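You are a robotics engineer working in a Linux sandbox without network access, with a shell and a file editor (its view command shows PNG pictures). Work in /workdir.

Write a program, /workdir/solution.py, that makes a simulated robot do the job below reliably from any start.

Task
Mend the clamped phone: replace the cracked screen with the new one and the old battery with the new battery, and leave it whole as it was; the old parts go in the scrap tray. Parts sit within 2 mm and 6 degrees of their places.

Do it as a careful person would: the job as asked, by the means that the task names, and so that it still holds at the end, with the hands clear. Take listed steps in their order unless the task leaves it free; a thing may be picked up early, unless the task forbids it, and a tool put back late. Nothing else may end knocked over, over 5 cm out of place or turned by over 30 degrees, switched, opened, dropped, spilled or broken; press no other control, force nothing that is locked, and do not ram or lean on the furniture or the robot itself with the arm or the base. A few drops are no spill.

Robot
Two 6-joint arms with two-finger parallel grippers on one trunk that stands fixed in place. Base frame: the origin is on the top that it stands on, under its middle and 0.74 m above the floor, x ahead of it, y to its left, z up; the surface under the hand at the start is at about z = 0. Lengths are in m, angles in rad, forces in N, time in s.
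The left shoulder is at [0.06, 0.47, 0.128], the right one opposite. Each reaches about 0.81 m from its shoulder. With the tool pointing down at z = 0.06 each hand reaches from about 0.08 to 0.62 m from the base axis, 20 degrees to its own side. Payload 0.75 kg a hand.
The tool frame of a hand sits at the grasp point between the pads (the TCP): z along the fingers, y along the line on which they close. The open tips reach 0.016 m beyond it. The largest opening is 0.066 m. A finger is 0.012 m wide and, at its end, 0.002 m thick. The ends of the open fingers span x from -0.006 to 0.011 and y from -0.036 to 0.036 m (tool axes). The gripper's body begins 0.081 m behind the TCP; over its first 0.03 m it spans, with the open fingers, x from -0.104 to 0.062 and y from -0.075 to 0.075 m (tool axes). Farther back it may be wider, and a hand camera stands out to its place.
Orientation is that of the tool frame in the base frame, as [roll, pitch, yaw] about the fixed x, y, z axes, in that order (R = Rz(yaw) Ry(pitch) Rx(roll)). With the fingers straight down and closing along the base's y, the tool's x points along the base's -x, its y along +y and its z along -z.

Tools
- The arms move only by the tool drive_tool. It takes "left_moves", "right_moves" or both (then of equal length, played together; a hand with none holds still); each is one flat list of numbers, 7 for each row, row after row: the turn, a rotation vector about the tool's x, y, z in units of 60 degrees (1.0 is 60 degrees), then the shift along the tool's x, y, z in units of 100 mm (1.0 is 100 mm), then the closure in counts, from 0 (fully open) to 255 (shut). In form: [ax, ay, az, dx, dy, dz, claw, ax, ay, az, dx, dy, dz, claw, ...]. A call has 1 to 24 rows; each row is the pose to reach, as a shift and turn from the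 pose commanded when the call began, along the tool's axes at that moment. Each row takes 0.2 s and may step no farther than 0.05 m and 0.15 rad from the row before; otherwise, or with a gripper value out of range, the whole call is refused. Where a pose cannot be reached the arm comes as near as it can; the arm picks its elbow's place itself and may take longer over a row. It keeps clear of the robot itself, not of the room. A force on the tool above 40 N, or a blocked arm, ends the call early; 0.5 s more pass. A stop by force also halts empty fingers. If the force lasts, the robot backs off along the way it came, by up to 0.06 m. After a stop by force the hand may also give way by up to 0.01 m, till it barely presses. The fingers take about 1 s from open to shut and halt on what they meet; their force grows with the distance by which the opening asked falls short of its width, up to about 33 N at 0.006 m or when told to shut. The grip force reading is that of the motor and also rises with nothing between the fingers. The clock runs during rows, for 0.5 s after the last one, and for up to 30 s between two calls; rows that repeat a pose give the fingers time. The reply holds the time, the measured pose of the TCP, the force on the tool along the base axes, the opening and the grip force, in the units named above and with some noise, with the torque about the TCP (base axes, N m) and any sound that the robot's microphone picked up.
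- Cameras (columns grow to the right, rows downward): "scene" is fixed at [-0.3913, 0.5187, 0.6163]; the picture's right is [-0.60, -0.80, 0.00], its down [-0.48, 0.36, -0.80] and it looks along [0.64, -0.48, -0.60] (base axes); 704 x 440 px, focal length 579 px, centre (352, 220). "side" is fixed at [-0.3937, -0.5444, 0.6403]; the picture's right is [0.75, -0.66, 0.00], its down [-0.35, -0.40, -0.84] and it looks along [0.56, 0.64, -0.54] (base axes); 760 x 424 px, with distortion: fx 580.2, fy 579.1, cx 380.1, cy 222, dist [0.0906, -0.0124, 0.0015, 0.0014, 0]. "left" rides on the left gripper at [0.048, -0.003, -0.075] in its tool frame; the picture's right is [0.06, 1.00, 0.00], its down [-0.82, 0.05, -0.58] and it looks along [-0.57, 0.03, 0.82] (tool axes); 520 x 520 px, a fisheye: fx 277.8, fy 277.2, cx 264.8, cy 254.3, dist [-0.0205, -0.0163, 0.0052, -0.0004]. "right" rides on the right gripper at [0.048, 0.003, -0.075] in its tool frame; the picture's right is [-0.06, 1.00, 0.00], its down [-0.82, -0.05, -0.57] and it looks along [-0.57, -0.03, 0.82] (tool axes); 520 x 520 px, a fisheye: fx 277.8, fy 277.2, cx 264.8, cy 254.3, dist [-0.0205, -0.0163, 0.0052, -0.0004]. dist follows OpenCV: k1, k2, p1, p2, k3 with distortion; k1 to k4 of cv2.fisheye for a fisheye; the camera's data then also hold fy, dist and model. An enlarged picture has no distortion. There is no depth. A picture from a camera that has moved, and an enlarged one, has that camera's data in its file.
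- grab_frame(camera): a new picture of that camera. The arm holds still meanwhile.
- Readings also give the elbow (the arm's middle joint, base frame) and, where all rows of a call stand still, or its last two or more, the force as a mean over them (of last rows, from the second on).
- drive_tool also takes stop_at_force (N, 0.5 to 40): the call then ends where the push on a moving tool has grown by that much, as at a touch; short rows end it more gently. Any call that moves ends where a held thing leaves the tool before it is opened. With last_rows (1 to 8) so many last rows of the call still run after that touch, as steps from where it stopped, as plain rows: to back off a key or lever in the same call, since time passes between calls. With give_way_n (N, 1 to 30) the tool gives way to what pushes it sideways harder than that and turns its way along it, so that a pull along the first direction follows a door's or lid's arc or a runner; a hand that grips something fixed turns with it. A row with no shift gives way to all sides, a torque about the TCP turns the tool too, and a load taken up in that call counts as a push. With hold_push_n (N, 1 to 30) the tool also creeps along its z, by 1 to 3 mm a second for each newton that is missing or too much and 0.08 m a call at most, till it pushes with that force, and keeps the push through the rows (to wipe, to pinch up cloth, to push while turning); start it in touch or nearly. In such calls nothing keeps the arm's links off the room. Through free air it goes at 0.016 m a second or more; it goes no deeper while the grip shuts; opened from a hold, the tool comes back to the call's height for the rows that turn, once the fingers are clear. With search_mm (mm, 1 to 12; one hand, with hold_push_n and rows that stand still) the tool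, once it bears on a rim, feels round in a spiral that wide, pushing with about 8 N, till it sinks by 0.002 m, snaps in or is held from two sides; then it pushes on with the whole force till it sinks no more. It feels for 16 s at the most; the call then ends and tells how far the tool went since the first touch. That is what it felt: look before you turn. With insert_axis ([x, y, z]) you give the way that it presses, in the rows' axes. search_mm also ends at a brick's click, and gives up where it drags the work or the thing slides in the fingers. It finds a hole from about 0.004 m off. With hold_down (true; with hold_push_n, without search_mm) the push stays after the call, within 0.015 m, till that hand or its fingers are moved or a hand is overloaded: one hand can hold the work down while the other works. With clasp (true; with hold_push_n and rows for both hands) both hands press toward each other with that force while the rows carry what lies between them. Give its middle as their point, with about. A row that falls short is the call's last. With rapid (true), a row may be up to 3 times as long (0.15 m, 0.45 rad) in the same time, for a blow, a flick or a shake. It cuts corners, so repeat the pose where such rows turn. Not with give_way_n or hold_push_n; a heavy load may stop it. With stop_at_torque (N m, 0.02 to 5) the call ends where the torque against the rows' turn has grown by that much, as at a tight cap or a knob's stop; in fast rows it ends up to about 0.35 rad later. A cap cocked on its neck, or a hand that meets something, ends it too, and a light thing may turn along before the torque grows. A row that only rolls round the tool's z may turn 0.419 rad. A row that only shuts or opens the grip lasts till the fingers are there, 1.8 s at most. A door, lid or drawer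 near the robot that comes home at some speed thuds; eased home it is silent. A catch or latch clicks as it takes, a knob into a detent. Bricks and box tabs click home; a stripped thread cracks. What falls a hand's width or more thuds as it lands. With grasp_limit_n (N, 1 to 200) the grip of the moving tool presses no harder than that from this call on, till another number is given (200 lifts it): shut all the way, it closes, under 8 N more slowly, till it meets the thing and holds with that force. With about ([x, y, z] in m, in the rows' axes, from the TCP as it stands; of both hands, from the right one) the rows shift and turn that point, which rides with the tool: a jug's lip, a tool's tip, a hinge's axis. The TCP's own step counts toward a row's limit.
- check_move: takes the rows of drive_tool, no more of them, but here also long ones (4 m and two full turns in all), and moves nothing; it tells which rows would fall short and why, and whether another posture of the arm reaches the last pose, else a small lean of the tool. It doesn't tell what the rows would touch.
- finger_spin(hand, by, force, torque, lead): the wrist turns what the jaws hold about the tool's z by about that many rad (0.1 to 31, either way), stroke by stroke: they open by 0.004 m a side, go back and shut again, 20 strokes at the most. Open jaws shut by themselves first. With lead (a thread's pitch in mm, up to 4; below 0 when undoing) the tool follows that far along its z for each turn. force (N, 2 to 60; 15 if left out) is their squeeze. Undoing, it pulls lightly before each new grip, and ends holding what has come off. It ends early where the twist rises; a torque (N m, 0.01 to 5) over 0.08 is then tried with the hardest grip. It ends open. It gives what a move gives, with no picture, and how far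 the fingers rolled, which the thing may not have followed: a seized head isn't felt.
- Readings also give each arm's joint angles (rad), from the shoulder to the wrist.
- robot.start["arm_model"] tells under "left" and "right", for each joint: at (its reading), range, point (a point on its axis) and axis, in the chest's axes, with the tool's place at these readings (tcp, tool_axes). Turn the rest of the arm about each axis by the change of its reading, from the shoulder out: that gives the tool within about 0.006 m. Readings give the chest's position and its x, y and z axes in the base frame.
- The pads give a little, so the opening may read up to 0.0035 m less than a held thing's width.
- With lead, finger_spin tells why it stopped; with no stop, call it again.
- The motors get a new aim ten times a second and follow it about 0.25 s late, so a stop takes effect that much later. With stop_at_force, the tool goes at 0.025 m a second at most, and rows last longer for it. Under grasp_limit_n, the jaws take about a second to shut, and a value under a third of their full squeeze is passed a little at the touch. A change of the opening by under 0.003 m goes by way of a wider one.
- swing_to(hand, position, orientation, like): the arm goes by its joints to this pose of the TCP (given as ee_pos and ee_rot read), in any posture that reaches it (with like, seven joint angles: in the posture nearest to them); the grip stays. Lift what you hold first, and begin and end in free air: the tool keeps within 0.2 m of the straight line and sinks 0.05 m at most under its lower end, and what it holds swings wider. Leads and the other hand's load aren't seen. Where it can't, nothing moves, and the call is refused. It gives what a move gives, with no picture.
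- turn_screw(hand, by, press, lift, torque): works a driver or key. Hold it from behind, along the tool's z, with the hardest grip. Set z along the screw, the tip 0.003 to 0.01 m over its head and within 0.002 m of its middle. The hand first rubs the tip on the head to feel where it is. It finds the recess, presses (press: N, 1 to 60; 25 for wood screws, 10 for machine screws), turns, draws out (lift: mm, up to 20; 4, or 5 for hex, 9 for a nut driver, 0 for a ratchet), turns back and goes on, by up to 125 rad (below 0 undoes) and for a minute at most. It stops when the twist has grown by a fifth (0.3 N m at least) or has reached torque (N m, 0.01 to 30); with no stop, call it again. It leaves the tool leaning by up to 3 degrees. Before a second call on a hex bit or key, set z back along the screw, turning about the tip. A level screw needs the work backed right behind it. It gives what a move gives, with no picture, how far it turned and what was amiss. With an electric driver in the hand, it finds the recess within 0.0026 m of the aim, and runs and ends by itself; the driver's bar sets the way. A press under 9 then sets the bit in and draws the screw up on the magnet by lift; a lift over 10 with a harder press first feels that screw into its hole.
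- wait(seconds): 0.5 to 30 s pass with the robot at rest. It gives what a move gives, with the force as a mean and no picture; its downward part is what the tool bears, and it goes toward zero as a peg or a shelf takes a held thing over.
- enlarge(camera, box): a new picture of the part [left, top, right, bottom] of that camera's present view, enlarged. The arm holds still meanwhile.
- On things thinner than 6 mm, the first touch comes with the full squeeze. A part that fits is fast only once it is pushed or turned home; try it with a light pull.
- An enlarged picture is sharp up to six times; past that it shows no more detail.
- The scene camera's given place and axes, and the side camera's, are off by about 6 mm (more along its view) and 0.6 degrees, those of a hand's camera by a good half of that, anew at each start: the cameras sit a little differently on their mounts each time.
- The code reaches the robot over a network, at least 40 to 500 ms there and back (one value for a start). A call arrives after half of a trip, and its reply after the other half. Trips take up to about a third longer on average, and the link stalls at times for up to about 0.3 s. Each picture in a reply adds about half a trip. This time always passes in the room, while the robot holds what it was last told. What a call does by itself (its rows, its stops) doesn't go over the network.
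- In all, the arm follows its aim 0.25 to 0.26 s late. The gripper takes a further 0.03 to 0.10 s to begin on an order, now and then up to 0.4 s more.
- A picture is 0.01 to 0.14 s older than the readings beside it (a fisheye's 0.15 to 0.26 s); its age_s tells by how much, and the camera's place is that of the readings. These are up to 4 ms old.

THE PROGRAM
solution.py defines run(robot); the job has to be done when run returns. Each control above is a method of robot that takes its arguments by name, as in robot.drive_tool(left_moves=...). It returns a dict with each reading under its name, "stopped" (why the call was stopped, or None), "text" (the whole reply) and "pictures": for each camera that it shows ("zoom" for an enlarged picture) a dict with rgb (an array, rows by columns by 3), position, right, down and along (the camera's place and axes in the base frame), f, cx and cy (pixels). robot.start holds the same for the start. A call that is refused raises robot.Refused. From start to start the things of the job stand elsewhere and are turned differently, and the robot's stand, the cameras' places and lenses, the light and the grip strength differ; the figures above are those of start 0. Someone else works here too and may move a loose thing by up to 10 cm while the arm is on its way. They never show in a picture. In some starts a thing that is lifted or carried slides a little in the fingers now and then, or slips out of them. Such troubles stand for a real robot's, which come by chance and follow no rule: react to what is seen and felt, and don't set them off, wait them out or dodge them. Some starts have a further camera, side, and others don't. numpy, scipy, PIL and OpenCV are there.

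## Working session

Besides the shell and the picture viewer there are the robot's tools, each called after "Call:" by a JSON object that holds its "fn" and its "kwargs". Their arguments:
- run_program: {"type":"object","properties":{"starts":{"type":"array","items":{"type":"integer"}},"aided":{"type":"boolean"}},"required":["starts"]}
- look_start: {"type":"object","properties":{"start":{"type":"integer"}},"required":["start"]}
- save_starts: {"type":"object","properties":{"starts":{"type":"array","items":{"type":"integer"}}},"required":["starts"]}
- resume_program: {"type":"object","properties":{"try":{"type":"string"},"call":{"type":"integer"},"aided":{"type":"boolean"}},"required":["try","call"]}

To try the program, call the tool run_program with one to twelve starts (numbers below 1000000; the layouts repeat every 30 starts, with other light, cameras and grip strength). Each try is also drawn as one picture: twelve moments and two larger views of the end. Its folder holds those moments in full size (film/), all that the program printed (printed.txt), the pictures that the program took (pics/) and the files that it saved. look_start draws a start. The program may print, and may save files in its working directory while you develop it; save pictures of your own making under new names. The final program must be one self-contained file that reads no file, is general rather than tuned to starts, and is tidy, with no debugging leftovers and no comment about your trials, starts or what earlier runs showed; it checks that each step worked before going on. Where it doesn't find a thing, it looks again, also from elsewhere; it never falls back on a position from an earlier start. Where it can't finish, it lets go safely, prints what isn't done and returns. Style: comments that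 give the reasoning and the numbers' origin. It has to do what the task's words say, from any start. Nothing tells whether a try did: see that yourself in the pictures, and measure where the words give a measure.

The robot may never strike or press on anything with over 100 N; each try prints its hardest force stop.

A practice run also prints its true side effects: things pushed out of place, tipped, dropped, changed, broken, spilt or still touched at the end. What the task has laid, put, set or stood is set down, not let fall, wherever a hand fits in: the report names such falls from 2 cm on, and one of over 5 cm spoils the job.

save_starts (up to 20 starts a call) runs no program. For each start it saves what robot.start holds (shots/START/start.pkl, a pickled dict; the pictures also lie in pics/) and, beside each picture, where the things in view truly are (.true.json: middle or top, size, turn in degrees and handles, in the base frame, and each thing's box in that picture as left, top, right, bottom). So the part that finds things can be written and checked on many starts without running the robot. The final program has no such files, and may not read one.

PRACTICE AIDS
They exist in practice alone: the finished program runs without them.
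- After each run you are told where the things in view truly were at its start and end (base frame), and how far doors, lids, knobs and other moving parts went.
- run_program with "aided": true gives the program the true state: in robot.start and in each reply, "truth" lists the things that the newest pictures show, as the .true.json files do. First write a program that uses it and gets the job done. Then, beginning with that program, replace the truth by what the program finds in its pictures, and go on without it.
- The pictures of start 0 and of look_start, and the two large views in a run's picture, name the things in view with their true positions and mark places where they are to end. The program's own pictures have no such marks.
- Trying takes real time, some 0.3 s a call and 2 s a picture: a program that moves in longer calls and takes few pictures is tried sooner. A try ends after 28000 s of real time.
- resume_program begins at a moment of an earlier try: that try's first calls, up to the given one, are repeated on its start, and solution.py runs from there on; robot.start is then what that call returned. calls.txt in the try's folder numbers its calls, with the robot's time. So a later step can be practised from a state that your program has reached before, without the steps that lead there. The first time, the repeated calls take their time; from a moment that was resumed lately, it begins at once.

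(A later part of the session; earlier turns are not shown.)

```bash
cd /workdir && cat src/3_vision.py
```

```text
# ------------------------------------------------------------------------------------------ vision

def camera_pose(picture):
    """The camera's pose as the arm's readings give it."""
    axes = [picture["right"], picture["down"], picture["along"]]
    return pose_of(1000 * np.array(picture["position"]), rotation_from(axes))


class View:
    """A picture from a hand's camera, whole (a fisheye) or enlarged, and that camera's pose."""

    def __init__(self, picture, pose):
        self.pose = pose
        self.fisheye = picture["dist"] if picture.get("model") == "fisheye" else None
        self.focal = np.array([picture["f"], picture.get("fy", picture["f"])])
        # The given centre counts from a pixel's corner; these shifts make both kinds of picture agree.
        self.centre = np.array([picture["cx"], picture["cy"]]) - (0.3 if self.fisheye is None else 0.65)
        rgb = picture["rgb"].astype(np.float32) / 255
        self.soft = cv2.GaussianBlur(rgb, (0, 0), 0.8)
        self.light = rgb ** 2.2
        self.clear = np.zeros(rgb.shape[:2], np.uint8)
        self.clear[4:-4, 4:-4] = 1
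        if self.fisheye is not None:
            rows, columns = np.indices(self.clear.shape)
            self.clear[np.hypot(columns - self.centre[0], rows - self.centre[1]) > 282] = 0  # the lens's rim

    def project(self, points):
        local = carry(inverse(self.pose), points)
        if self.fisheye is None:
            return local[..., :2] / np.maximum(local[..., 2:], 1.0) * self.focal + self.centre
        angle = np.arctan2(np.linalg.norm(local[..., :2], axis=-1), local[..., 2])
        radius = angle * np.polyval([*self.fisheye[::-1], 1], angle ** 2)
        return unit(local[..., :2]) * radius[..., None] * self.focal + self.centre

    def shows(self, pixels):
        rows, columns = self.clear.shape
        pixels = np.clip(pixels, 0, (columns - 1, rows - 1)).astype(int)
        return self.clear[pixels[..., 1], pixels[..., 0]] > 0

    def blank_fingers(self, tip, opening):
        """Rule out the fingers and all of the gripper beyond them."""
        covered = np.zeros_like(self.clear)
        for side in (1, -1):
            near, first, second, far = finger_corners(opening, side)
            ring = [first, second, far + 0.6 * (far - second), far + (10, 40 * side, -30),
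                    near + 0.7 * (near - first), first]
            edge = np.concatenate([np.linspace(a, b, 12) for a, b in zip(ring, ring[1:])])
            cv2.fillPoly(covered, [np.clip(self.project(carry(tip, edge)), -3000, 3000).astype(np.int32)], 1)
        rim = 2 * int(self.focal[0] / 70) + 1  # 4 fisheye pixels
        self.clear[cv2.dilate(covered, np.ones((rim, rim), np.uint8)) > 0] = 0

    def plan(self, pose, half, cell):
        """The pose's xy plane as seen from straight above (rows along y), and where it is in sight."""
        pixels = self.project(carry(pose, grid(half, cell)))
        return sample(self.soft, pixels), self.shows(pixels)


def sample(image, pixels):
    flat = pixels.astype(np.float32).reshape(len(pixels), -1, 2)
    values = cv2.remap(image, flat, None, cv2.INTER_LINEAR, borderMode=cv2.BORDER_REPLICATE)
    return values.reshape(*pixels.shape[:-1], -1)


def toned(steps, tones):
    """How well colour steps agree with the edges' tones."""
    return np.where(tones.any(axis=-1), np.sum(steps * tones, axis=-1), np.linalg.norm(steps, axis=-1) / 1.7)


class Edges:
    """The points of a thing's edges that a view should show, if the thing is at the given pose."""

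    def __init__(self, view, thing, pose, covers):
        self.view = view
        eye = carry(inverse(pose), view.pose[:3, 3])
        found = []
        for number, shape in enumerate(thing.shapes):
            if shape.tone is None:
                continue
            points, along = shape.outline(eye)
            seen = view.shows(view.project(carry(pose, points)))
            for other in thing.shapes:
                if other is not shape:
                    seen &= ~other.hides(eye, points)
            for cover in covers:
                into, outline = inverse(cover.pose) @ pose, cover.shapes[0]
                line = carry(into, eye), carry(into, points)
                blur = 4 * np.linalg.norm(line[0]) / view.focal[0]  # 4 pixels
                seen &= ~outline.hides(*line) & ~outline.crowds(*line, blur)
            count = seen.sum()
            found.append((points[seen], along[seen], np.tile(shape.tone, (count, 1)), np.full(count, number)))
        self.points, along, self.tones, self.owners = map(np.concatenate, zip(*found))
        self.pixels = view.project(carry(pose, self.points))
        self.along = unit(view.project(carry(pose, self.points + 0.1 * along)) - self.pixels)
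        self.across = self.along[:, ::-1] * (-1, 1)
        self.found, self.strength = self.pixels, np.zeros(len(self.points))

    def seek(self, reach):
        """Find the picture's own edge within reach pixels across each point."""
        if not len(self.points):
            return self
        steps = np.arange(-reach - 3, reach + 3.1, 0.5)
        strips = (self.pixels[:, None, None] + steps[:, None, None] * self.across[:, None, None]
                  + np.array([-2, 0, 2])[:, None] * self.along[:, None, None])
        colour = sample(self.view.soft, strips).mean(axis=2)
        change, steps = colour[:, 4:] - colour[:, :-4], steps[2:-2]
        fit = toned(change, self.tones[:, None])
        peak = (fit >= np.roll(fit, 1, axis=1)) & (fit > np.roll(fit, -1, axis=1)) & (abs(steps) <= reach)
        best = np.argmax(peak * np.sqrt(np.maximum(fit, 0)) * np.exp(-0.5 * (steps / reach) ** 2), axis=1)
        chosen = np.arange(len(best)), best
        # Grain makes steps of about 0.008; one of 0.04 is surely an edge.
        self.strength = peak[chosen] * np.clip((fit[chosen] - 0.008) / 0.03, 0, 1)
        # The lens blurs light, not grey values, so the edge is the centroid of the slope in linear light.
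        light = sample(self.view.light, strips).mean(axis=2)
        slope = np.maximum(np.sum((light[:, 3:-1] - light[:, 1:-3]) * change[chosen][:, None], axis=2), 0)
        place = steps[best]
        for _ in range(3):
            weight = slope ** 2 * np.exp(-0.5 * ((steps - place[:, None]) / 1.3) ** 2)
            place = (weight @ steps + 1e-15 * place) / (weight.sum(axis=1) + 1e-15)
        self.found = self.pixels + place[:, None] * self.across
        return self

    def misses(self, pose):
        return np.sum((self.view.project(carry(pose, self.points)) - self.found) * self.across, axis=1)


def fit(views, thing, pose, expected, spread, reaches, covers=()):
    """Refine the pose till the thing's edges lie on those of the pictures.

    spread (shift and turn, or all six of their parts) says how far it is likely to be from the expected
    pose; that settles what the pictures leave open. Edges that disagree with the rest lose their weight.
    """
    stiffness = np.repeat(spread, 6 // len(spread)) ** -2.0
    probes = np.diag([0.01] * 3 + [1e-4] * 3)
    for reach in reaches:
        edges = [Edges(view, thing, pose, covers).seek(reach) for view in views]
        strength = np.concatenate([e.strength for e in edges])
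        for round_ in range(1, 5):
            misses, *moved = (np.concatenate([e.misses(p) for e in edges])
                              for p in [pose] + [nudged(pose, probe) for probe in probes])
            slopes = (np.transpose(moved) - misses[:, None]) / probes.diagonal()
            weight = strength / (1 + (misses / max(0.5, reach / 2 / round_)) ** 2) ** 2
            pose = nudged(pose, -np.linalg.solve(slopes.T @ (slopes * weight[:, None]) + np.diag(stiffness),
                                                 slopes.T @ (weight * misses) + stiffness * offset(pose, expected)))
    return pose


def agreement(views, thing, pose, covers=()):
    """The share of the thing's edges that the pictures bear out; no more than that of a telling shape."""
    edges = [Edges(view, thing, pose, covers).seek(2) for view in views]
    good = np.concatenate([(abs(e.misses(pose)) < 1.2) & (e.strength > 0.2) for e in edges])
    owners = np.concatenate([e.owners for e in edges])
    if len(good) < 25:
        return 0.0
    shares = [good[owners == k].mean() + 0.2 for k, shape in enumerate(thing.shapes)
              if shape.telling and np.sum(owners == k) >= 8]
    return min([good.mean()] + shares)


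def slide(view, thing, pose, span, covers=()):
    """Shift the pose in its own plane, by up to span, to where the edges agree best."""
    edges = Edges(view, thing, pose, covers)
    if len(edges.points) < 10:
        return pose
    soft = cv2.GaussianBlur(view.soft, (0, 0), 1.6)
    steps = np.linspace(-span, span, 25)
    shifts = np.stack(np.meshgrid(steps, steps, [0.0]), axis=-1).reshape(-1, 3)
    pixels = view.project(carry(pose, edges.points + shifts[:, None]))
    change = sample(soft, pixels + 1.5 * edges.across) - sample(soft, pixels - 1.5 * edges.across)
    score = np.mean(np.tanh(toned(change, edges.tones) / 0.06) * view.shows(pixels), axis=1)
    return pose @ pose_of(shifts[np.argmax(score)])


def follow(views, thing, expected, spread, covers=()):
    """The thing's pose near the expected one, and its agreement. The first view is the fisheye's.

    A fit can lock on to a neighbouring edge. So it looks no farther than the spread calls for, and
    a wide one starts both as expected and from the best shift.
    """
    if max(spread) < 1:
        pose = fit(views, thing, expected, expected, spread, (4, 3, 2), covers)
        return pose, agreement(views, thing, pose, covers)
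    results = []
    for pose in (expected, slide(views[0], thing, expected, 3 * max(spread), covers)):
        pose = fit(views[:1], thing, pose, expected, spread, (7, 5, 3, 2), covers)
        if len(views) > 1:
            pose = fit(views, thing, pose, expected, spread, (6, 4, 3, 2), covers)
        results.append((pose, agreement(views, thing, pose, covers)))
    return max(results, key=lambda result: result[1])


def edge_votes(view, place, cells, cell, tone):
    """For 24 directions, how much each cell of a level square looks like an edge that faces that way."""
    plan, seen = view.plan(pose_of(place), [cells * cell] * 2, cell)
    plan = cv2.GaussianBlur(plan, (0, 0), 1.1)
    by_x, by_y = cv2.Sobel(plan, -1, 1, 0, scale=0.35), cv2.Sobel(plan, -1, 0, 1, scale=0.35)
    seen = cv2.erode(seen.astype(np.uint8), np.ones((3, 3), np.uint8))
    return [np.tanh(toned(by_x * np.cos(a) + by_y * np.sin(a), tone) / 0.05).astype(np.float32) * seen
            for a in np.arange(24) * np.pi / 12]


def outline_scores(view, thing, place, radius):
    """Try the thing's top outlines, lying level, at every spot and yaw within radius of the place.

    Gives each spot's best score and yaw, and the distance between spots.
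    """
    cell = np.clip(max(thing.half) / 22, 0.8, 4.5)
    shapes = [shape for shape in thing.shapes if shape.tone is not None]
    extent = max(np.linalg.norm(shape.points[:, :2], axis=1).max() for shape in shapes)
    inner, border = round(radius / cell), int(extent / cell) + 1
    votes = [edge_votes(view, place + shape.high[2] * UP, inner + border, cell, shape.tone) for shape in shapes]
    size = 2 * inner + 1
    best, best_yaw = np.full((size, size), -np.inf), np.zeros((size, size))
    for yaw in np.arange(0, np.pi if thing.symmetric else 2 * np.pi, 1.5 * cell / extent):
        score = np.zeros((size, size), np.float32)
        for shape, maps in zip(shapes, votes):
            stride = max(1, len(shape.points) // 30)
            points = np.round(shape.points[::stride] @ turn(yaw * UP).T / cell).astype(int) + border
            facing = np.arctan2(shape.normals[::stride, 1], shape.normals[::stride, 0]) + yaw
            for (x, y, _), k in zip(points, np.round(facing * 12 / np.pi).astype(int) % 24):
                score += maps[k][y:y + size, x:x + size] / len(points)
        best_yaw[score > best] = yaw
        best = np.maximum(best, score)
    return best, best_yaw, cell


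def search(view, thing, place, radius, covers=()):
    """The thing's likeliest pose within radius of the place (x, y) in this view, and its agreement."""
    place = np.array([place[0], place[1], thing.top])
    scores, yaws, cell = outline_scores(view, thing, place, radius)
    best = None, 0.0
    for _ in range(16):
        row, column = np.unravel_index(np.argmax(scores), scores.shape)
        scores[max(0, row - 7):row + 8, max(0, column - 7):column + 8] = -np.inf
        spot = (np.array([column, row]) - len(scores) // 2) * cell
        guess = pose_of(place + np.r_[spot, 0], turn(yaws[row, column] * UP))
        pose = fit([view], thing, guess, guess, (8.0, 0.06), (7, 5, 4, 3, 2), covers)
        score = agreement([view], thing, pose, covers)
        if 0.3 < score < 0.95:  # a side may have caught on a shadow; a wider pass frees it
            again = fit([view], thing, pose, guess, (8.0, 0.06), (10, 8, 6, 4, 3, 2), covers)
            pose, score = max((pose, score), (again, agreement([view], thing, again, covers)), key=lambda r: r[1])
        # The leaflet's pictures of the parts fit only at a wrong height or slant, and a thing that
        # is mostly out of sight can't be told from others.
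        if (score > best[1] and abs(pose[2, 3] - thing.top) < 30 and tilt(pose) < 0.3
                and in_sight(view, thing, pose) > 0.45):
            best = pose, score
        if best[1] > 0.9 or np.isinf(scores).all():
            break
    return best


def in_sight(view, thing, pose):
    """The share that is in the picture of the least visible of the thing's outline and telling shapes."""
    shapes = [shape for k, shape in enumerate(thing.shapes) if shape.telling or k == 0]
    return min(view.shows(view.project(carry(pose, shape.points))).mean() for shape in shapes)
```

```bash
cd /workdir && cat src/4_hand.py
```

```text
# -------------------------------------------------------------------------------------------- arms
# The joints are waist, shoulder, elbow, forearm, wrist and roll. Each is a spring toward its command:
# it sags under the arm's weight, and stops short by its friction on whichever side it comes from.
# The figures were measured by moving each joint to and fro with the tool pointing down.

TURNING = [0, 1, 3, 4, 5, 6]  # their places among the seven readings
STIFFNESS = np.array([43, 265, 227, 10.4, 37, 10.4])  # N m / rad
SAG = np.array([[0, 4.3, -9, 0.7, -0.9, 0.4], [0, -52, 0, 0, 0, 0]]) / 1000  # rad, and rad per m of reach
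FRICTION = np.array([[4.0, -3.6, 6.4, 2.0, 1.4, 4.0], [0, 33, 0, 0, 0, 0]]) / 1000
LEAST_STEP = np.array([0.8, 0.5, 0.7, 2.0, 1.0, 3.0]) / 1000  # about 0.3 mm at the tips; finer ones only scatter
STILL = np.zeros(6, int)
EASY_REACH = 565  # pointing down at the bench, the arm is stretched straight at 590 mm from its shoulder
OUTWARD = pointing_down(np.pi)  # the camera looks away from the robot


class Chain:
    """An arm's links, from the robot's own model of them, ending in the tip frame."""

    def __init__(self, start, side):
        model = {key: np.array(value, float) for key, value in start["arm_model"][side].items()}
        chest = pose_of(1000 * np.array(start["chest position"]), rotation_from(start["chest axes"]))
        self.zero, self.limits = model["at"][TURNING], model["range"][TURNING]
        self.points = carry(chest, 1000 * model["point"][TURNING])
        self.axes = unit(model["axis"][TURNING] @ chest[:3, :3].T)
        self.tip = chest @ pose_of(1000 * model["tcp"], rotation_from(model["tool_axes"])) @ TCP_TO_TIP

    def forward(self, joints):
        """The tip's pose, and its shift and turn per rad of each joint."""
        pose, axes, points = np.eye(4), [], []
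        for axis, point, rotation in zip(self.axes, self.points, turn(self.axes * (joints - self.zero)[:, None])):
            axes.append(pose[:3, :3] @ axis)
            points.append(carry(pose, point))
            pose = pose @ pose_of(point - rotation @ point, rotation)
        pose = pose @ self.tip
        return pose, np.vstack([np.cross(axes, pose[:3, 3] - points).T, np.transpose(axes)])

    def backward(self, pose, joints):
        """The joint angles, near the given ones, that put the tip at the pose."""
        for _ in range(40):
            now, slopes = self.forward(joints)
            step = np.linalg.solve(slopes, np.r_[(pose - now)[:3, 3], turn_vector(pose[:3, :3] @ now[:3, :3].T)])
            if abs(step).max() < 1e-6:
                return joints + step
            joints = joints + step * min(1, 0.3 / abs(step).max())
        raise Trouble("a place is out of the arm's reach")


class Hand:
    """An arm with its gripper and camera. Poses are those of the tip frame, as they truly are."""

    def __init__(self, robot, side):
        self.robot, self.side = robot, side
        self.chain = Chain(robot.start, side)
        self.errors = np.zeros(6)  # the true joint angles minus those read
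        self.shortfall = np.zeros((3, 6))  # what each joint needs beyond FRICTION, by its way (0, 1, -1)
        self.claw, self.sounds = 0, ""
        self.part, self.hold = None, None  # what the fingers hold, and its pose in the tip frame
        self.corrected_at = None
        self.read(robot.start)
        self.command = self.joints
        self.mount = inverse(self.tip) @ camera_pose(robot.start["pictures"][side])

    def read(self, reply):
        tcp = pose_of(1000 * np.array(reply[self.side + "_ee_pos"]),
                      Rotation.from_euler("xyz", reply[self.side + "_ee_rot"]).as_matrix())
        # The tool's pose is given more finely than the joint angles, so they are worked out from it.
        self.joints = self.chain.backward(tcp @ TCP_TO_TIP, np.array(reply[self.side + "_joint angles"])[TURNING])
        self.opening = 1000 * reply[self.side + "_opening"]
        self.sounds += str(reply.get("heard", ""))
        return reply

    @property
    def tip(self):
        return self.chain.forward(self.joints + self.errors)[0]

    def reach(self, places):
        """How far over the bench the places are from the shoulder."""
        return np.linalg.norm(np.asarray(places)[..., :2] - self.chain.points[0, :2], axis=-1)

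    def viewpoint(self, place, aside=0.0):
        """The pose for a look from this place, drawn in to an easy reach and swung aside by the waist."""
        shoulder = self.chain.points[0] * (1, 1, 0)
        reach = min(self.reach(place), EASY_REACH - 0.3 * place[2])
        out = turn(aside / reach * UP) @ unit((place - shoulder) * (1, 1, 0))
        return pose_of(shoulder + reach * out + place[2] * UP, OUTWARD)

    def joints_for(self, pose):
        """The readings that the arm will give at this pose."""
        joints = self.chain.backward(pose, self.joints + self.errors) - self.errors
        joints[5] = (joints[5] + np.pi) % (2 * np.pi) - np.pi
        if np.any(joints < self.chain.limits[:, 0] + 0.02) or np.any(joints > self.chain.limits[:, 1] - 0.02):
            raise Trouble("a place is beyond the range of the arm's joints")
        return joints

    def command_for(self, joints, way):
        """The command that brings each joint to rest at its angle when it moves the given way."""
        reach = np.array([1, abs(self.chain.forward(joints)[1][2, 1]) / 1000])
        return joints + reach @ SAG + way * (reach @ FRICTION) + self.shortfall[way, range(6)]

    def tcp_at(self, joints):
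        return self.chain.forward(joints)[0] @ inverse(TCP_TO_TIP)

    def swing(self, command):
        """Give the joints this command outright."""
        tcp = self.tcp_at(command)
        self.read(self.robot.swing_to(
            hand=self.side, position=(tcp[:3, 3] / 1000).tolist(), like=np.insert(command, 2, 0).tolist(),
            orientation=Rotation.from_matrix(tcp[:3, :3]).as_euler("xyz").tolist()))
        self.command = command

    def drive(self, commands, stride=45):
        """Go through these commands in rows of at most stride mm and 0.13 rad."""
        rows = [self.command]
        for command in commands:
            change = offset(self.tcp_at(command), self.tcp_at(rows[-1]))
            count = int(max(np.linalg.norm(change[:3]) / stride, np.linalg.norm(change[3:]) / 0.13)) + 1
            rows.extend(np.linspace(rows[-1], command, count + 1)[1:])
        for first in range(1, len(rows), 24):
            moves = []
            for row in rows[first:first + 24]:
                change = offset(self.tcp_at(row), self.tcp_at(rows[first - 1]))
                moves += [*(change[3:] * 3 / np.pi).tolist(), *(change[:3] / 100).tolist(), self.claw]
            reply = self.read(self.robot.drive_tool(**{self.side + "_moves": moves}))
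            if reply["stopped"]:
                self.relax()
                raise Trouble(reply["stopped"])
        self.command = rows[-1]
        if self.part and self.opening < 2 * self.part.half[0] - 6:
            raise Trouble(f"the {self.part.name} has left the fingers")

    def arrive(self, commands, joints):
        """Drive, give the joints time to follow, and then slacken their springs, or they would creep on."""
        self.drive(commands + 3 * commands[-1:] + [self.command_for(joints, STILL)])

    def relax(self):
        """Stay here without pushing on anything."""
        self.swing(self.command_for(self.joints, STILL))

    def step(self, goal):
        """A short move to the goal. Gives the way each joint went and by how much it fell short."""
        wanted = self.joints_for(goal)
        way = way_of(wanted - self.joints)
        self.arrive([self.command_for(np.where(way, wanted, self.joints), way)], wanted)
        return way, wanted - self.joints

    def is_at(self, goal, half, tolerance):
        """Whether a rectangle around the tip is within tolerance of the goal: across, along and up."""
        along, across, up, roll, pitch, yaw = abs(offset(self.tip, goal))
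        misses = across + yaw * half[1], along + yaw * half[0], up + roll * half[0] + pitch * half[1]
        return np.all(np.array(misses) <= tolerance)

    def settle(self, goal, half, tolerance):
        """Step through free air till the goal is met; a step lands within about 0.5 mm."""
        for _ in range(10):
            if self.is_at(goal, half, tolerance):
                return
            way, short = self.step(goal)
            self.shortfall[way, range(6)] += 0.15 * abs(way) * np.clip(short, -0.006, 0.006)

    def touch_down(self, goal, half, tolerance):
        """Step to a goal where something may be met; the arm is so soft that 1 mm too deep is 1 N."""
        for _ in range(3):
            self.step(goal)
            if self.is_at(goal, half, tolerance):
                return

    def yaw_to(self, goal):
        """The turn about the vertical to the goal, the way round that the waist and roll joints allow."""
        return self.chain.forward(self.joints)[1][5, [0, 5]] @ (self.joints_for(goal) - self.joints)[[0, 5]]

    def glide(self, goal, stride=22):
        """Move along a straight line, stride mm a row."""
        start, yaw = self.tip, self.yaw_to(goal)
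        lean = turn_vector(turn(-yaw * UP) @ goal[:3, :3] @ start[:3, :3].T)
        shift = (goal - start)[:3, 3]
        count = int(max(np.linalg.norm(shift) / stride, (abs(yaw) + np.linalg.norm(lean)) / 0.1)) + 1
        joints, commands = self.joints, []
        for share in np.arange(1, count + 1) / count:
            pose = pose_of(start[:3, 3] + share * shift, turn(share * yaw * UP) @ turn(share * lean) @ start[:3, :3])
            before, joints = joints, self.chain.backward(pose, joints + self.errors) - self.errors
            commands.append(self.command_for(joints, way_of(count * (joints - before))))
        self.arrive(commands, joints)

    def push(self, force):
        """Bear straight down with this force (N).

        A command straight below the tool would also push sideways, as the joints differ in stiffness;
        so each joint's spring is wound up by just the torque that the force needs of it.
        """
        torque = -force * self.chain.forward(self.joints)[1][2] / 1000
        way = np.sign(torque).astype(int) * (0, 1, 1, 0, 0, 0)
        self.drive(3 * [self.command_for(self.joints, way) + torque / STIFFNESS], stride=4)

    def open_to(self, width):
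        self.claw = int(round(255 * max(0, 1 - width / FULL_OPENING)))
        self.drive([self.command] * 2)

    def snap(self):
        return self.robot.grab_frame(camera=self.side)["pictures"][self.side]

    def look(self, focus=None):
        """A whole view and, where that shows more, an enlarged one of the points in focus."""
        whole = self.snap()
        views = [View(whole, self.tip @ self.mount)]
        if focus is not None:
            pixels = views[0].project(focus)
            box = np.clip(np.r_[pixels.min(axis=0), pixels.max(axis=0)], 0, len(whole["rgb"]) - 1).astype(int)
            if 30 < min(box[2:] - box[:2]) and max(box[2:] - box[:2]) < 330:
                zoom = self.robot.enlarge(camera=self.side, box=box.tolist())["pictures"]["zoom"]
                views.append(View(zoom, views[0].pose @ inverse(camera_pose(whole)) @ camera_pose(zoom)))
        for view in views:
            view.blank_fingers(self.tip, self.opening)
        return views

    def find_fingers(self):
        """Find how the camera sits to the open fingers, which is off by a few mm from what is given."""
        view, shape = View(self.snap(), self.tip @ self.mount), fingers(FULL_OPENING)
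        starts = [slide(view, shape, self.tip @ pose_of(depth * UP), 10) for depth in (-5, 0, 5)]
        poses = [fit([view], shape, start, start, (4, 0.005), (12, 8, 6, 4, 3, 2)) for start in starts]
        scores = [agreement([view], shape, pose) for pose in poses]
        if max(scores) > 0.88:
            self.mount = inverse(poses[np.argmax(scores)]) @ view.pose
        return max(scores) > 0.88

    def correct(self, change, views):
        """Take in that the hand, with its views, is truly at change times its believed pose."""
        self.errors = self.chain.backward(change @ self.tip, self.joints + self.errors) - self.joints
        self.corrected_at = self.joints
        for view in views:
            view.pose = change @ view.pose

    def doubt(self):
        """How far off the tip may be, in shift and turn: little while the arm stands as it did when corrected."""
        if self.corrected_at is not None and abs(self.joints - self.corrected_at).max() < 0.2:
            return 0.5, 0.005
        return 2, 0.015


def way_of(change):
    return np.where(abs(change) > LEAST_STEP, np.sign(change), 0).astype(int)
```

```bash
cd /workdir && cat src/5_job.py
```

```text
# --------------------------------------------------------------------------------------------- job

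CRUISE = 42  # the fingertips' height on the way: 13 mm over the phone, yet no long fall for a part that slips
FOUND = 0.65  # true finds agree by 0.75 or more, false ones by 0.55 at most
RESTS = {"right": (280, -340, 180), "left": (280, 340, 180)}
# From 200 mm up a camera sees a strip of bench 220 mm deep and 600 mm wide; these strips overlap.
LOOKOUTS = {"right": [(280, -90, 200), (400, -60, 200), (170, -190, 200)],
            "left": [(300, 210, 200), (190, 190, 200), (410, 210, 200), (90, 210, 200), (190, 20, 200)]}


def grasp_on(along, way):
    """The tip frame in a part's frame: closing across the part, the tips level with its top."""
    return pose_of((0, along, 0), pointing_down(way * np.pi / 2))


class Job:
    def __init__(self, robot):
        self.right, self.left = self.hands = Hand(robot, "right"), Hand(robot, "left")
        self.clamp = Thing("clamp", clamp_shapes(), (40, 98), 0, symmetric=True)
        self.tray = tray()
        self.old_screen, self.new_screen = screen("cracked screen", False), screen("new screen", True)
        self.old_battery, self.new_battery = battery("old battery", DARK), battery("new battery", BLUE)
        self.coil, self.bracket = coil(), bracket()
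        self.parts = [self.old_screen, self.new_screen, self.old_battery, self.new_battery, self.coil, self.bracket]

    def steps(self):
        # The screen and the battery lie side by side on the tray's floor, with a finger's room between.
        return [
            ("find the phone", self.survey),
            ("scrap the cracked screen", lambda: self.scrap(self.old_screen, -21)),
            ("look inside the phone", self.look_inside),
            ("take out the coil plate", lambda: self.park(self.coil)),
            ("take out the bracket", lambda: self.park(self.bracket)),
            ("scrap the old battery", lambda: self.scrap(self.old_battery, 35)),
            ("put in the new battery", lambda: self.install(self.new_battery)),
            ("put back the bracket", lambda: self.install(self.bracket)),
            ("put back the coil plate", lambda: self.install(self.coil)),
            ("put on the new screen", lambda: self.install(self.new_screen)),
        ]

    # ----------------------------------------------------------------------------------- moving

    def travel(self, hand, goal):
        """Take the hand to a goal at cruising height or above, with the other hand out of its way."""
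        self.rest(self.other(hand))
        self.cruise(hand, goal)

    def nearer(self, pose):
        return min(self.hands, key=lambda hand: hand.reach(pose[:3, 3]))

    def other(self, hand):
        return self.left if hand is self.right else self.right

    def view_from(self, hand, place, aside=0.0):
        self.travel(hand, hand.viewpoint(np.array(place, float), aside))
        return self.look(hand)[0]

    def rest(self, hand):
        goal = pose_of(RESTS[hand.side], OUTWARD)
        if apart(hand.tip, goal) > 30:
            self.cruise(hand, goal)

    def cruise(self, hand, goal):
        if hand.tip[2, 3] < CRUISE - 3:
            hand.glide(at_height(hand.tip, CRUISE))
        if abs(hand.yaw_to(goal)) > 0.5:
            # Turning, the gripper sweeps 130 mm around it. That is clear of the robot's mast from
            # x = 190 on, and of whatever stands behind the boards up to 60 mm beyond the clamp.
            place = (hand.tip + goal)[:3, 3] / 2
            place[0] = np.clip(place[0], 190, 250 if self.clamp.pose is None else self.clamp.pose[0, 3] + 60)
            joints = hand.chain.backward(pose_of(place, hand.tip[:3, :3]), hand.joints + hand.errors)
            for roll in (hand.joints[5], hand.joints_for(goal)[5]):
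                joints[5] = roll + hand.errors[5]
                hand.glide(hand.chain.forward(joints)[0])
        hand.glide(goal)

    def steer(self, hand, part, goal, half, tolerance):
        """Go to a goal that depends on what is seen, till a look from there confirms it."""
        for _ in range(5):
            hand.settle(goal(), half, np.array(tolerance))
            self.sight(hand, part)
            if hand.is_at(goal(), half, 1.3 * np.array(tolerance)):
                return
        raise Trouble(f"the hand would not line up with the {part.name}")

    # ----------------------------------------------------------------------------------- seeing

    def covers(self, thing):
        return [other for other in (self.clamp, *self.parts) if other is not thing and other.pose is not None]

    def look(self, hand, focus=None):
        """Take pictures; where they show the clamp, put the hand's readings right by it."""
        if hand.part:
            hand.part.pose = hand.tip @ hand.hold
        views = hand.look(focus.corners(14) if focus else None)
        if self.clamp.pose is not None and apart(hand.tip, self.clamp.pose) < 100:
            seen, score = follow(views, self.clamp, self.clamp.pose, hand.doubt(), self.covers(self.clamp))
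            if score > FOUND:
                hand.correct(self.clamp.pose @ inverse(seen), views)
        if hand.part:
            hand.part.pose = hand.tip @ hand.hold
        return views

    def sight(self, hand, thing, spread=(3, 0.02)):
        """Measure a thing that is about where it is believed to be."""
        views = self.look(hand, thing)
        if getattr(thing, "seated", False):
            return
        pose, score = follow(views, thing, thing.pose, spread, self.covers(thing))
        if score < 0.5:
            raise Trouble(f"the {thing.name} is not where it was")
        thing.pose = pose
        if thing is hand.part:
            hand.hold = inverse(hand.tip) @ pose

    def find(self, thing, hand):
        """Search for a thing: from close by if it has been seen before, then from every lookout."""
        hands = [hand] if hand.part else [hand, self.other(hand)]
        stations = [(each, place, 240) for each in hands for place in LOOKOUTS[each.side]]
        if thing.pose is not None:
            x, y = thing.pose[:2, 3]
            stations.insert(0, (hand if hand.part else self.nearer(thing.pose), (np.clip(x + 30, 150, 420), y, 110), 130))
        for each, place, radius in stations:
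            view = self.view_from(each, place)
            pose, score = search(view, thing, view.pose[:2, 3] + (30, 0), radius)
            if score > FOUND:
                thing.pose = pose
                return view
        raise Trouble(f"the {thing.name} is nowhere to be seen")

    def survey(self):
        for hand in self.hands:
            hand.relax()
        for hand in self.hands:
            places = iter(LOOKOUTS[hand.side])
            while not hand.find_fingers():
                place = next(places, None)
                if place is None:
                    raise Trouble(f"the {hand.side} camera doesn't show its fingers")
                self.travel(hand, hand.viewpoint(np.array(place, float)))
        self.clamp.pose = None
        self.find(self.clamp, self.right)
        self.square_up(self.left)
        self.right.correct(self.clamp.pose @ inverse(self.clamp_from(self.right)), [])
        self.take_as_seated(self.old_screen)

    def take_as_seated(self, part):
        part.pose, part.seated = self.clamp.pose @ part.seat, True

    def clamp_from(self, hand, aside=0.0):
        """The clamp's pose as this hand, unaware of its errors, sees it from 130 mm up."""
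        self.travel(hand, hand.viewpoint(self.clamp.pose[:3, 3] * (1, 1, 0) + (28, 0, 130), aside))
        pose, score = search(hand.look()[0], self.clamp, self.clamp.pose[:2, 3], 60)
        if score < FOUND:
            raise Trouble(f"the {hand.side} hand doesn't see the clamp")
        return facing(pose, self.clamp.pose)

    def square_up(self, hand):
        """Fix the clamp's pose on the bench; from here on it is the mark that both hands go by.

        The camera's heading is read several degrees off, but the hand's path is read truly; so the
        clamp's heading comes from one move of the hand, as read and as seen against the clamp.
        """
        read, seen = [], []
        for aside in (45, -45):
            pose = self.clamp_from(hand, aside)
            read.append(hand.tip[:3, 3])
            seen.append(carry(inverse(pose), read[-1]))
        angles = [np.arctan2(*(last - first)[1::-1]) for first, last in (read, seen)]
        rotation = turn((angles[0] - angles[1]) * UP)
        self.clamp.pose = at_height(pose_of(np.mean(read, axis=0) - rotation @ np.mean(seen, axis=0), rotation), 0)
        hand.correct(self.clamp.pose @ inverse(pose), [])

    def look_inside(self):
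        """Tell the open phone's ends apart."""
        hand, inside = self.nearer(self.clamp.pose), Thing("inside", inside_shapes(), (0, 0), 0)
        view = self.view_from(hand, self.clamp.pose[:3, 3] + (35, 0, 70))
        ways = self.clamp.pose, half_turned(self.clamp.pose)
        scores = [agreement([view], inside, pose) for pose in ways]
        if max(scores) < min(scores) + 0.2:
            raise Trouble("the phone's inside doesn't show which end is which")
        self.clamp.pose, self.clamp.shapes = ways[np.argmax(scores)], clamp_shapes() + inside.shapes
        for part in (self.coil, self.bracket, self.old_battery):
            self.take_as_seated(part)

    def free_spot(self, part):
        """A pose on the bench near the clamp where the part and the fingers meet nothing else."""
        hand = self.nearer(part.pose)
        view = self.view_from(hand, self.clamp.pose[:3, 3] + (-20, 0, 200))
        half, cell = (160, 220), 4
        plan, seen = view.plan(self.clamp.pose, half, cell)
        # Shade changes the bench's colour by a tenth; a board is lighter by a third.
        bare = seen & (abs(plan / np.median(plan[seen], axis=0) - 1).max(axis=2) < 0.17)
        room = cell * cv2.distanceTransform(np.pad(bare, 1).astype(np.uint8), cv2.DIST_L2, 5)[1:-1, 1:-1]
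        best = np.inf, None
        for place, free in zip(grid(half, cell)[::4, ::4].reshape(-1, 3), room[::4, ::4].ravel()):
            if free > 38:  # the coil plate's corners are 35 mm from its middle
                spot = self.clamp.pose @ pose_of(place + part.thickness * UP)
                cost = min(self.strain(hand, spot @ grasp_on(0, way)) for way in (1, -1))
                best = min(best, (cost + apart(spot, part.pose) / 50 - min(free, 55) / 5, spot), key=lambda o: o[0])
        if best[0] > 20:
            raise Trouble(f"the bench has no room for the {part.name}")
        return best[1]

    # --------------------------------------------------------------------------------- handling

    def strain(self, hand, pose):
        """What it costs the hand to stand at the pose: a long reach, a twisted wrist, the mast close by."""
        try:
            roll = abs(hand.joints_for(pose)[5])
        except Trouble:
            return np.inf
        reach = hand.reach(pose[:3, 3])
        # At the gripper's height the mast is 33 mm in radius and the arm's own turret 60 mm.
        body = carry(pose, GRIPPER_BODY)[:, :2]
        room = min(np.linalg.norm(body, axis=1).min() - 33,
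                   hand.reach(body).min() - 60)
        return reach / 100 + max(0, reach - EASY_REACH) / 3 + roll + 100 * max(0, roll - 2.85) + max(0, 25 - room)

    def finger_room(self, part, pose):
        """How far the open fingers at this pose stay from the phone and the jaws, for a part beside them."""
        if part.pose[2, 3] > 20:
            return np.inf
        points = carry(inverse(self.clamp.pose) @ pose, finger_backs(part.opening))
        return min(shape.distance(points) for shape in clamp_shapes()[1:])

    def choose_grasp(self, part, targets):
        """The hand and the grasp that serve best both where the part lies and at one of the targets."""
        options = []
        for along in np.arange(-10, 11) / 10 * (part.half[1] - 12 if part.half[1] > 30 else 0):
            for way in (1, -1):
                grasp = grasp_on(along, way)
                pose = part.pose @ pose_of(-part.bite * UP) @ grasp
                cost = abs(along) / 4 + 10 * max(0, 2 - self.finger_room(part, pose))
                options += [(cost, hand, grasp, pose) for hand in self.hands]
        best = np.inf, None, None
        for cost, hand, grasp, pose in sorted(options, key=lambda option: option[0]):
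            if cost < best[0]:
                cost += self.strain(hand, pose) + min(self.strain(hand, target @ grasp) for target in targets)
                best = min(best, (cost, hand, grasp), key=lambda option: option[0])
        if best[1] is None:
            raise Trouble(f"no hand can take the {part.name} where it lies")
        return best[1:]

    def grip(self, part, targets):
        """Close a hand on the part, and give that hand."""
        for spread in ((4, 0.04), (2, 0.02)):  # the second choice rests on a close look
            hand, grasp = self.choose_grasp(part, targets)
            goal = at_height(part.pose @ grasp, max(CRUISE, part.pose[2, 3] + 25))
            if not hand.is_at(goal, (20, 20), 15):
                self.travel(hand, goal)
                hand.open_to(part.opening)
                self.sight(hand, part, spread)

        def goal(height):
            return part.pose @ pose_of(height * UP) @ grasp

        tips = part.half[0], 5
        hand.glide(goal(8))
        self.sight(hand, part)
        self.steer(hand, part, lambda: goal(3), tips, (0.7, 1.2, 1.0))
        for _ in range(2):
            hand.touch_down(goal(-part.bite), tips, (1.5, 2, 0.6))
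            self.sight(hand, part)
            depth = -offset(hand.tip, part.pose)[2]
            if abs(depth - part.bite) < 0.7:
                break
        # Where the tips have landed on what the part lies on, the depth is seen as 2.7 to 3.7 mm.
        if not 2.2 < depth < part.bite + 0.9:
            raise Trouble(f"the fingertips are {depth:.1f} mm down the sides of the {part.name}")
        hand.open_to(0)
        # The pads give, so the opening reads up to 3.5 mm under the part's width.
        if not -4 < hand.opening - 2 * part.half[0] < 1:
            raise Trouble(f"the fingers closed to {hand.opening:.1f} mm on the {part.name}")
        hand.part, hand.hold, part.seated = part, inverse(hand.tip) @ part.pose, False
        return hand

    def fetch(self, part, targets):
        """Pick the part up so that it can be laid at one of the targets; gives the hand and that target."""
        if part.pose is None:
            self.find(part, self.left)
        hand = self.grip(part, targets)
        hand.glide(at_height(hand.tip, CRUISE + 3), stride=3)
        if hand.tip[2, 3] < CRUISE - 8:
            raise Trouble(f"the {part.name} does not come up")
        self.sight(hand, part)
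        return hand, min(targets, key=lambda target: self.strain(hand, target @ inverse(hand.hold)))

    def let_go(self, hand):
        """Open the fingers where they are and draw them up."""
        part, hand.part = hand.part, None
        hand.relax()
        if part:
            part.pose = hand.tip @ hand.hold
            hand.open_to(part.opening)
        hand.glide(at_height(hand.tip, max(CRUISE + 8, hand.tip[2, 3])), stride=8)

    def set_down(self, hand, target):
        part = hand.part
        self.travel(hand, at_height(target @ inverse(hand.hold), CRUISE))
        self.sight(hand, part)
        hand.glide(raised(target, 6) @ inverse(hand.hold), stride=8)
        hand.touch_down(raised(target, -0.5) @ inverse(hand.hold), part.half, (3, 3, 3))
        self.let_go(hand)
        self.sight(hand, part)

    def scrap(self, part, aside):
        def targets():
            pose = facing(self.tray.pose, np.eye(4)) @ pose_of((aside, 0, part.thickness - 20))
            return pose, half_turned(pose)

        if self.tray.pose is None:
            self.find(self.tray, self.right)
        hand, target = self.fetch(part, targets())
        # From 55 mm farther back the camera sees the tray's near corners past the part.
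        self.travel(hand, at_height(target @ inverse(hand.hold) @ pose_of((55, 0, 0)), CRUISE + 3))
        try:
            self.sight(hand, self.tray, (4, 0.02))
        except Trouble:
            self.find(self.tray, hand)
        self.set_down(hand, facing(targets()[0], target))

    def park(self, part):
        spot = self.free_spot(part)
        self.set_down(*self.fetch(part, (spot, half_turned(spot))))

    def install(self, part):
        seat = self.clamp.pose @ part.seat
        hand, seat = self.fetch(part, (seat, half_turned(seat)) if part.symmetric else (seat,))

        def goal(height):
            return raised(seat, height) @ inverse(hand.hold)

        # From right above, a held screen hides the clamp; so the hand takes its bearings from beside it.
        for aside in (40, 0):
            self.travel(hand, pose_of((-aside, 0, 0)) @ at_height(goal(0), CRUISE))
            self.sight(hand, part)
        self.steer(hand, part, lambda: goal(part.hover + 3), part.half, (1.5, 1.5, 2.5))
        self.steer(hand, part, lambda: goal(part.hover), part.half, (0.5, 0.5, 1.2))
        hand.step(goal(0))
        self.sight(hand, part)
        clicked = self.press(hand, part)
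        self.let_go(hand)
        self.sight(hand, part)
        if not clicked:
            raise Trouble(f"the {part.name} did not click")

    def press(self, hand, part):
        """Press harder step by step till the part clicks; gives whether it did."""
        hand.sounds = ""
        for force in (4, 8, 12, 17, 22) if part.clicks else (4,):
            hand.push(force)
            if "click" in hand.sounds:
                return True
        return not part.clicks


def run(robot):
    job = Job(robot)
    for name, step in job.steps():
        step()
    for hand in job.hands:
        job.rest(hand)
```

```bash
cd /workdir; ls dev; cat dev/build.sh; cat dev/hooks.py 2>/dev/null | head -150
```

```text
a1.pkl
a1.py
a2.py
a3.py
a4.py
a5.py
build.sh
c1.py
c2.py
c3.py
c4.py
c5.py
c6.py
c7.py
c8.py
c9.py
calls.py
dv.py
e1.py
e10.py
e11.py
e12.py
e13.py
e2.py
e3.py
e4.py
e5.py
e6.py
e7.py
e8.py
e9.py
hooks.py
kin.py
kin_in.py
l1.py
l2.py
l3.py
l4.py
lib0.py
log.sh
m1.png
m2.png
m3.png
mont.py
p.png
plot.py
sub.py
t1.py
t2.py
t3.py
t4.py
t5.py
t6.py
v.py
v12.pkl
v16.pkl
vall.pkl
vis0.py
x1.py
#!/bin/sh
# build.sh            -> the final solution.py
# build.sh 'OPT dict' [extra.py] -> solution.py with dev hooks
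cd /workdir; cat src/*.py > solution.py
if [ -n "$1" ]; then cat dev/hooks.py >> solution.py; echo "OPT = dict($1)" >> solution.py; [ -n "$2" ] && cat "$2" >> solution.py; fi
python3 -c "compile(open('solution.py').read(),'solution.py','exec')"


# ======================================================================== DEV HOOKS (not in the final)
import pickle, traceback, time as _time
np.set_printoptions(precision=2, suppress=True, linewidth=190)
DEV = dict(calls=0, time=0, truth={}, pics=0, log=[], last=None)
def say(*a):
    with open('dev.txt', 'a') as f: print('[%3d %5.1f]' % (DEV['calls'], DEV['time']), *a, file=f)
    if a[0].startswith(('!!!!', 'STOPPED', 'END')): print(DEV['calls'], *a)
def deg(e): return '%s %s' % (np.round(e[:3], 2), np.round(np.degrees(e[3:]), 1))
class Spy:
    def __init__(s, robot): s._r = robot; s.start = robot.start; s.Refused = robot.Refused
    def __getattr__(s, name):
        def call(**kw):
            r = getattr(s._r, name)(**kw); DEV['calls'] += 1; DEV['time'] = r.get('time_s', DEV['time'])
            if 'right_ee_pos' in r: DEV['last'] = r
            for t in r.get('truth', []) or []:
                if 'centre' in t: DEV['truth'][t['name']] = t
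            if r.get('heard'): say('HEARD', r['heard'])
            if r.get('stopped'): say('STOPPED', r['stopped'])
            DEV['log'].append((DEV['calls'], name, kw, {k: v for k, v in r.items() if k not in ('pictures', 'text', 'truth')}))
            return r
        return call
def draw_dev(view, thing, pose, covers):
    im = np.ascontiguousarray((255 * view.light[:, :, ::-1] ** (0.7 / 2.2) * np.where(view.clear, 1, .75)[..., None]).astype(np.uint8))
    if pose is not None:
        e = Edges(view, thing, pose, covers).seek(2)
        for a, m, w in zip(e.pixels, e.misses(pose), e.strength):
            cv2.circle(im, tuple(int(round(v * 16)) for v in a), 14, (0, 255, 0) if abs(m) < 1.2 and w > .2 else (0, 0, 255), -1, cv2.LINE_AA, 4)
    return im
SIGHTS = []
_vi, _vb = View.__init__, View.blank_fingers
def _view_init(self, picture, pose): _vi(self, picture, pose); self.key = (list(picture['position']), picture['f'], picture['cx'], float(picture['rgb'][::16, ::16].sum())); self.blank = None
def _view_blank(self, tip, opening): _vb(self, tip, opening); self.blank = (inverse(self.pose) @ tip, opening)
View.__init__, View.blank_fingers = _view_init, _view_blank
def record(kind, views, thing, expected, pose, score, covers):
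    SIGHTS.append(dict(kind=kind, call=DEV['calls'], name=thing.name, poses=[v.pose.copy() for v in views], keys=[v.key for v in views], blanks=[v.blank for v in views], args=DEV.get('args'), inside=len(JOB.clamp.shapes) > len(clamp_shapes()), expected=expected, pose=pose, score=score, covers=[(c.name, c.pose.copy()) for c in covers], shapes=len(thing.shapes), truth=DEV['truth'].get(thing.name)))
    if OPT.get('draw', 1) and (score < OPT.get('draw_below', 2)):
        cv2.imwrite('o%04d_%s.jpg' % (DEV['calls'], thing.name.replace(' ', '_')), np.hstack([draw_dev(v, thing, pose, covers) for v in views]))
_follow = follow
def follow(views, thing, expected, spread, covers=()):
    DEV['args'] = spread
    pose, score = _follow(views, thing, expected, spread, covers)
    say('   follow %-14s %.2f' % (thing.name, score), 'moved', deg(offset(pose, expected)), ('in clamp ' + deg(offset(pose, JOB.clamp.pose))) if thing is not JOB.clamp and JOB.clamp.pose is not None else '')
    record('follow', views, thing, expected, pose, score, covers)
    return pose, score
_search = search
def search(view, thing, place, radius, covers=()):
    DEV['args'] = (place, radius)
    pose, score = _search(view, thing, place, radius, covers)
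    say('   search %-14s %.2f' % (thing.name, score), None if pose is None else (pose[:3, 3].round(1), round(np.degrees(heading(pose)), 1), round(np.degrees(tilt(pose)), 1)), DEV['truth'].get(thing.name, {}).get('centre'))
    record('search', [view], thing, None, pose, score, covers)
    return pose, score
def wrap(cls, name, after):
    old = getattr(cls, name)
    def new(self, *a, **kw):
        c = DEV['calls']; out = old(self, *a, **kw); after(self, DEV['calls'] - c, out, *a, **kw); return out
    setattr(cls, name, new)
def force(h): return DEV['last'][h.side + '_contact_force']
wrap(Hand, 'settle', lambda h, n, out, goal, *a: n and say('  settle', h.side, n, deg(offset(h.tip, goal))))
wrap(Hand, 'touch_down', lambda h, n, out, goal, *a: say('  touch', h.side, n, deg(offset(h.tip, goal))))
wrap(Hand, 'glide', lambda h, n, out, goal, *a, **k: say('  glide', h.side, goal[:3, 3].round(0), 'j6 %.2f' % h.joints[5], deg(offset(h.tip, goal))))
wrap(Hand, 'push', lambda h, n, out, f: say('  push', f, 'tip', deg(offset(h.tip, JOB.clamp.pose))[:24], force(h), h.opening))
wrap(Hand, 'open_to', lambda h, n, out, w: say('  open', h.side, w, '->', round(h.opening, 1), DEV['last'][h.side + '_grasp_force']))
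wrap(Hand, 'find_fingers', lambda h, n, out: say('  fingers', h.side, out, h.mount[:3, 3].round(1)))
wrap(Job, 'choose_grasp', lambda j, n, out, part, *a: say(' grasp', part.name, out[0].side, 'along %.0f way %.0f' % (out[1][1, 3], out[1][1, 0])))
wrap(Job, 'sight', lambda j, n, out, hand, thing, *a: thing is hand.part and say('   hold', deg(offset(hand.hold, facing(inverse(grasp_on(0, 1)), hand.hold)))))
def things(job): return [job.clamp, job.tray] + job.parts
def state(job):
    return dict(calls=DEV['calls'], start={k: v for k, v in job.right.robot.start.items()}, things={t.name: {k: v for k, v in t.__dict__.items() if k in ('pose', 'top')} for t in things(job)}, inside=len(job.clamp.shapes) > len(clamp_shapes()),
                job={k: v for k, v in job.__dict__.items() if isinstance(v, (dict, int, float, str, set))},
                hands={h.side: dict({k: v for k, v in h.__dict__.items() if k not in ('robot', 'chain', 'part')}, part=h.part and h.part.name) for h in job.hands})
def restore(spy, file):
    S = pickle.load(open(file, 'rb')); now = spy.start; spy.start = S['start']; job = Job(spy); DEV['calls'] = S['calls']; DEV['last'] = now
    named = {t.name: t for t in things(job)}
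    for n, d in S['things'].items(): named[n].__dict__.update(d)
    if S['inside']: job.clamp.shapes = clamp_shapes() + inside_shapes()
    job.__dict__.update(S['job'])
    for h in job.hands:
        d = S['hands'][h.side]; h.__dict__.update(d); h.part = named.get(d['part'])
    return job
_steps = Job.steps
def steps(self):
    out = []
    for k, (name, step) in enumerate(_steps(self)):
        if k < OPT.get('first', 0) or k > OPT.get('last', 99): continue
        def go(k=k, name=name, step=step):
            say('==== STEP', k, name); pickle.dump(state(self), open('state%d_%d.pkl' % (k, DEV['calls']), 'wb'))
            try: step()
            except Trouble as t: say('!!!! TROUBLE', t); raise
            say('   errors', [(h.errors * 1e3).round(0) for h in self.hands], 'shortfall', [(h.shortfall[1:] * 1e3).round(1).tolist() for h in self.hands])
        out.append((name, go))
    return out
Job.steps = steps
_run, _Job = run, Job
def run(robot):
    global JOB, Job
    spy = Spy(robot); t0 = _time.process_time()
    JOB = restore(spy, OPT['state']) if OPT.get('state') else _Job(spy)
    Job = lambda robot: JOB
    try: (OPT.get('main') or _run)(spy)
    except Exception as e: print('CRASH', repr(e), [f.name for f in traceback.extract_tb(e.__traceback__)][2:]); say('CRASH', traceback.format_exc())
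    finally:
        pickle.dump(dict(log=DEV['log'], sights=SIGHTS), open('log.pkl', 'wb')); pickle.dump(state(JOB), open('state99_%d.pkl' % DEV['calls'], 'wb'))
        say('END cpu %.0f' % (_time.process_time() - t0))
```

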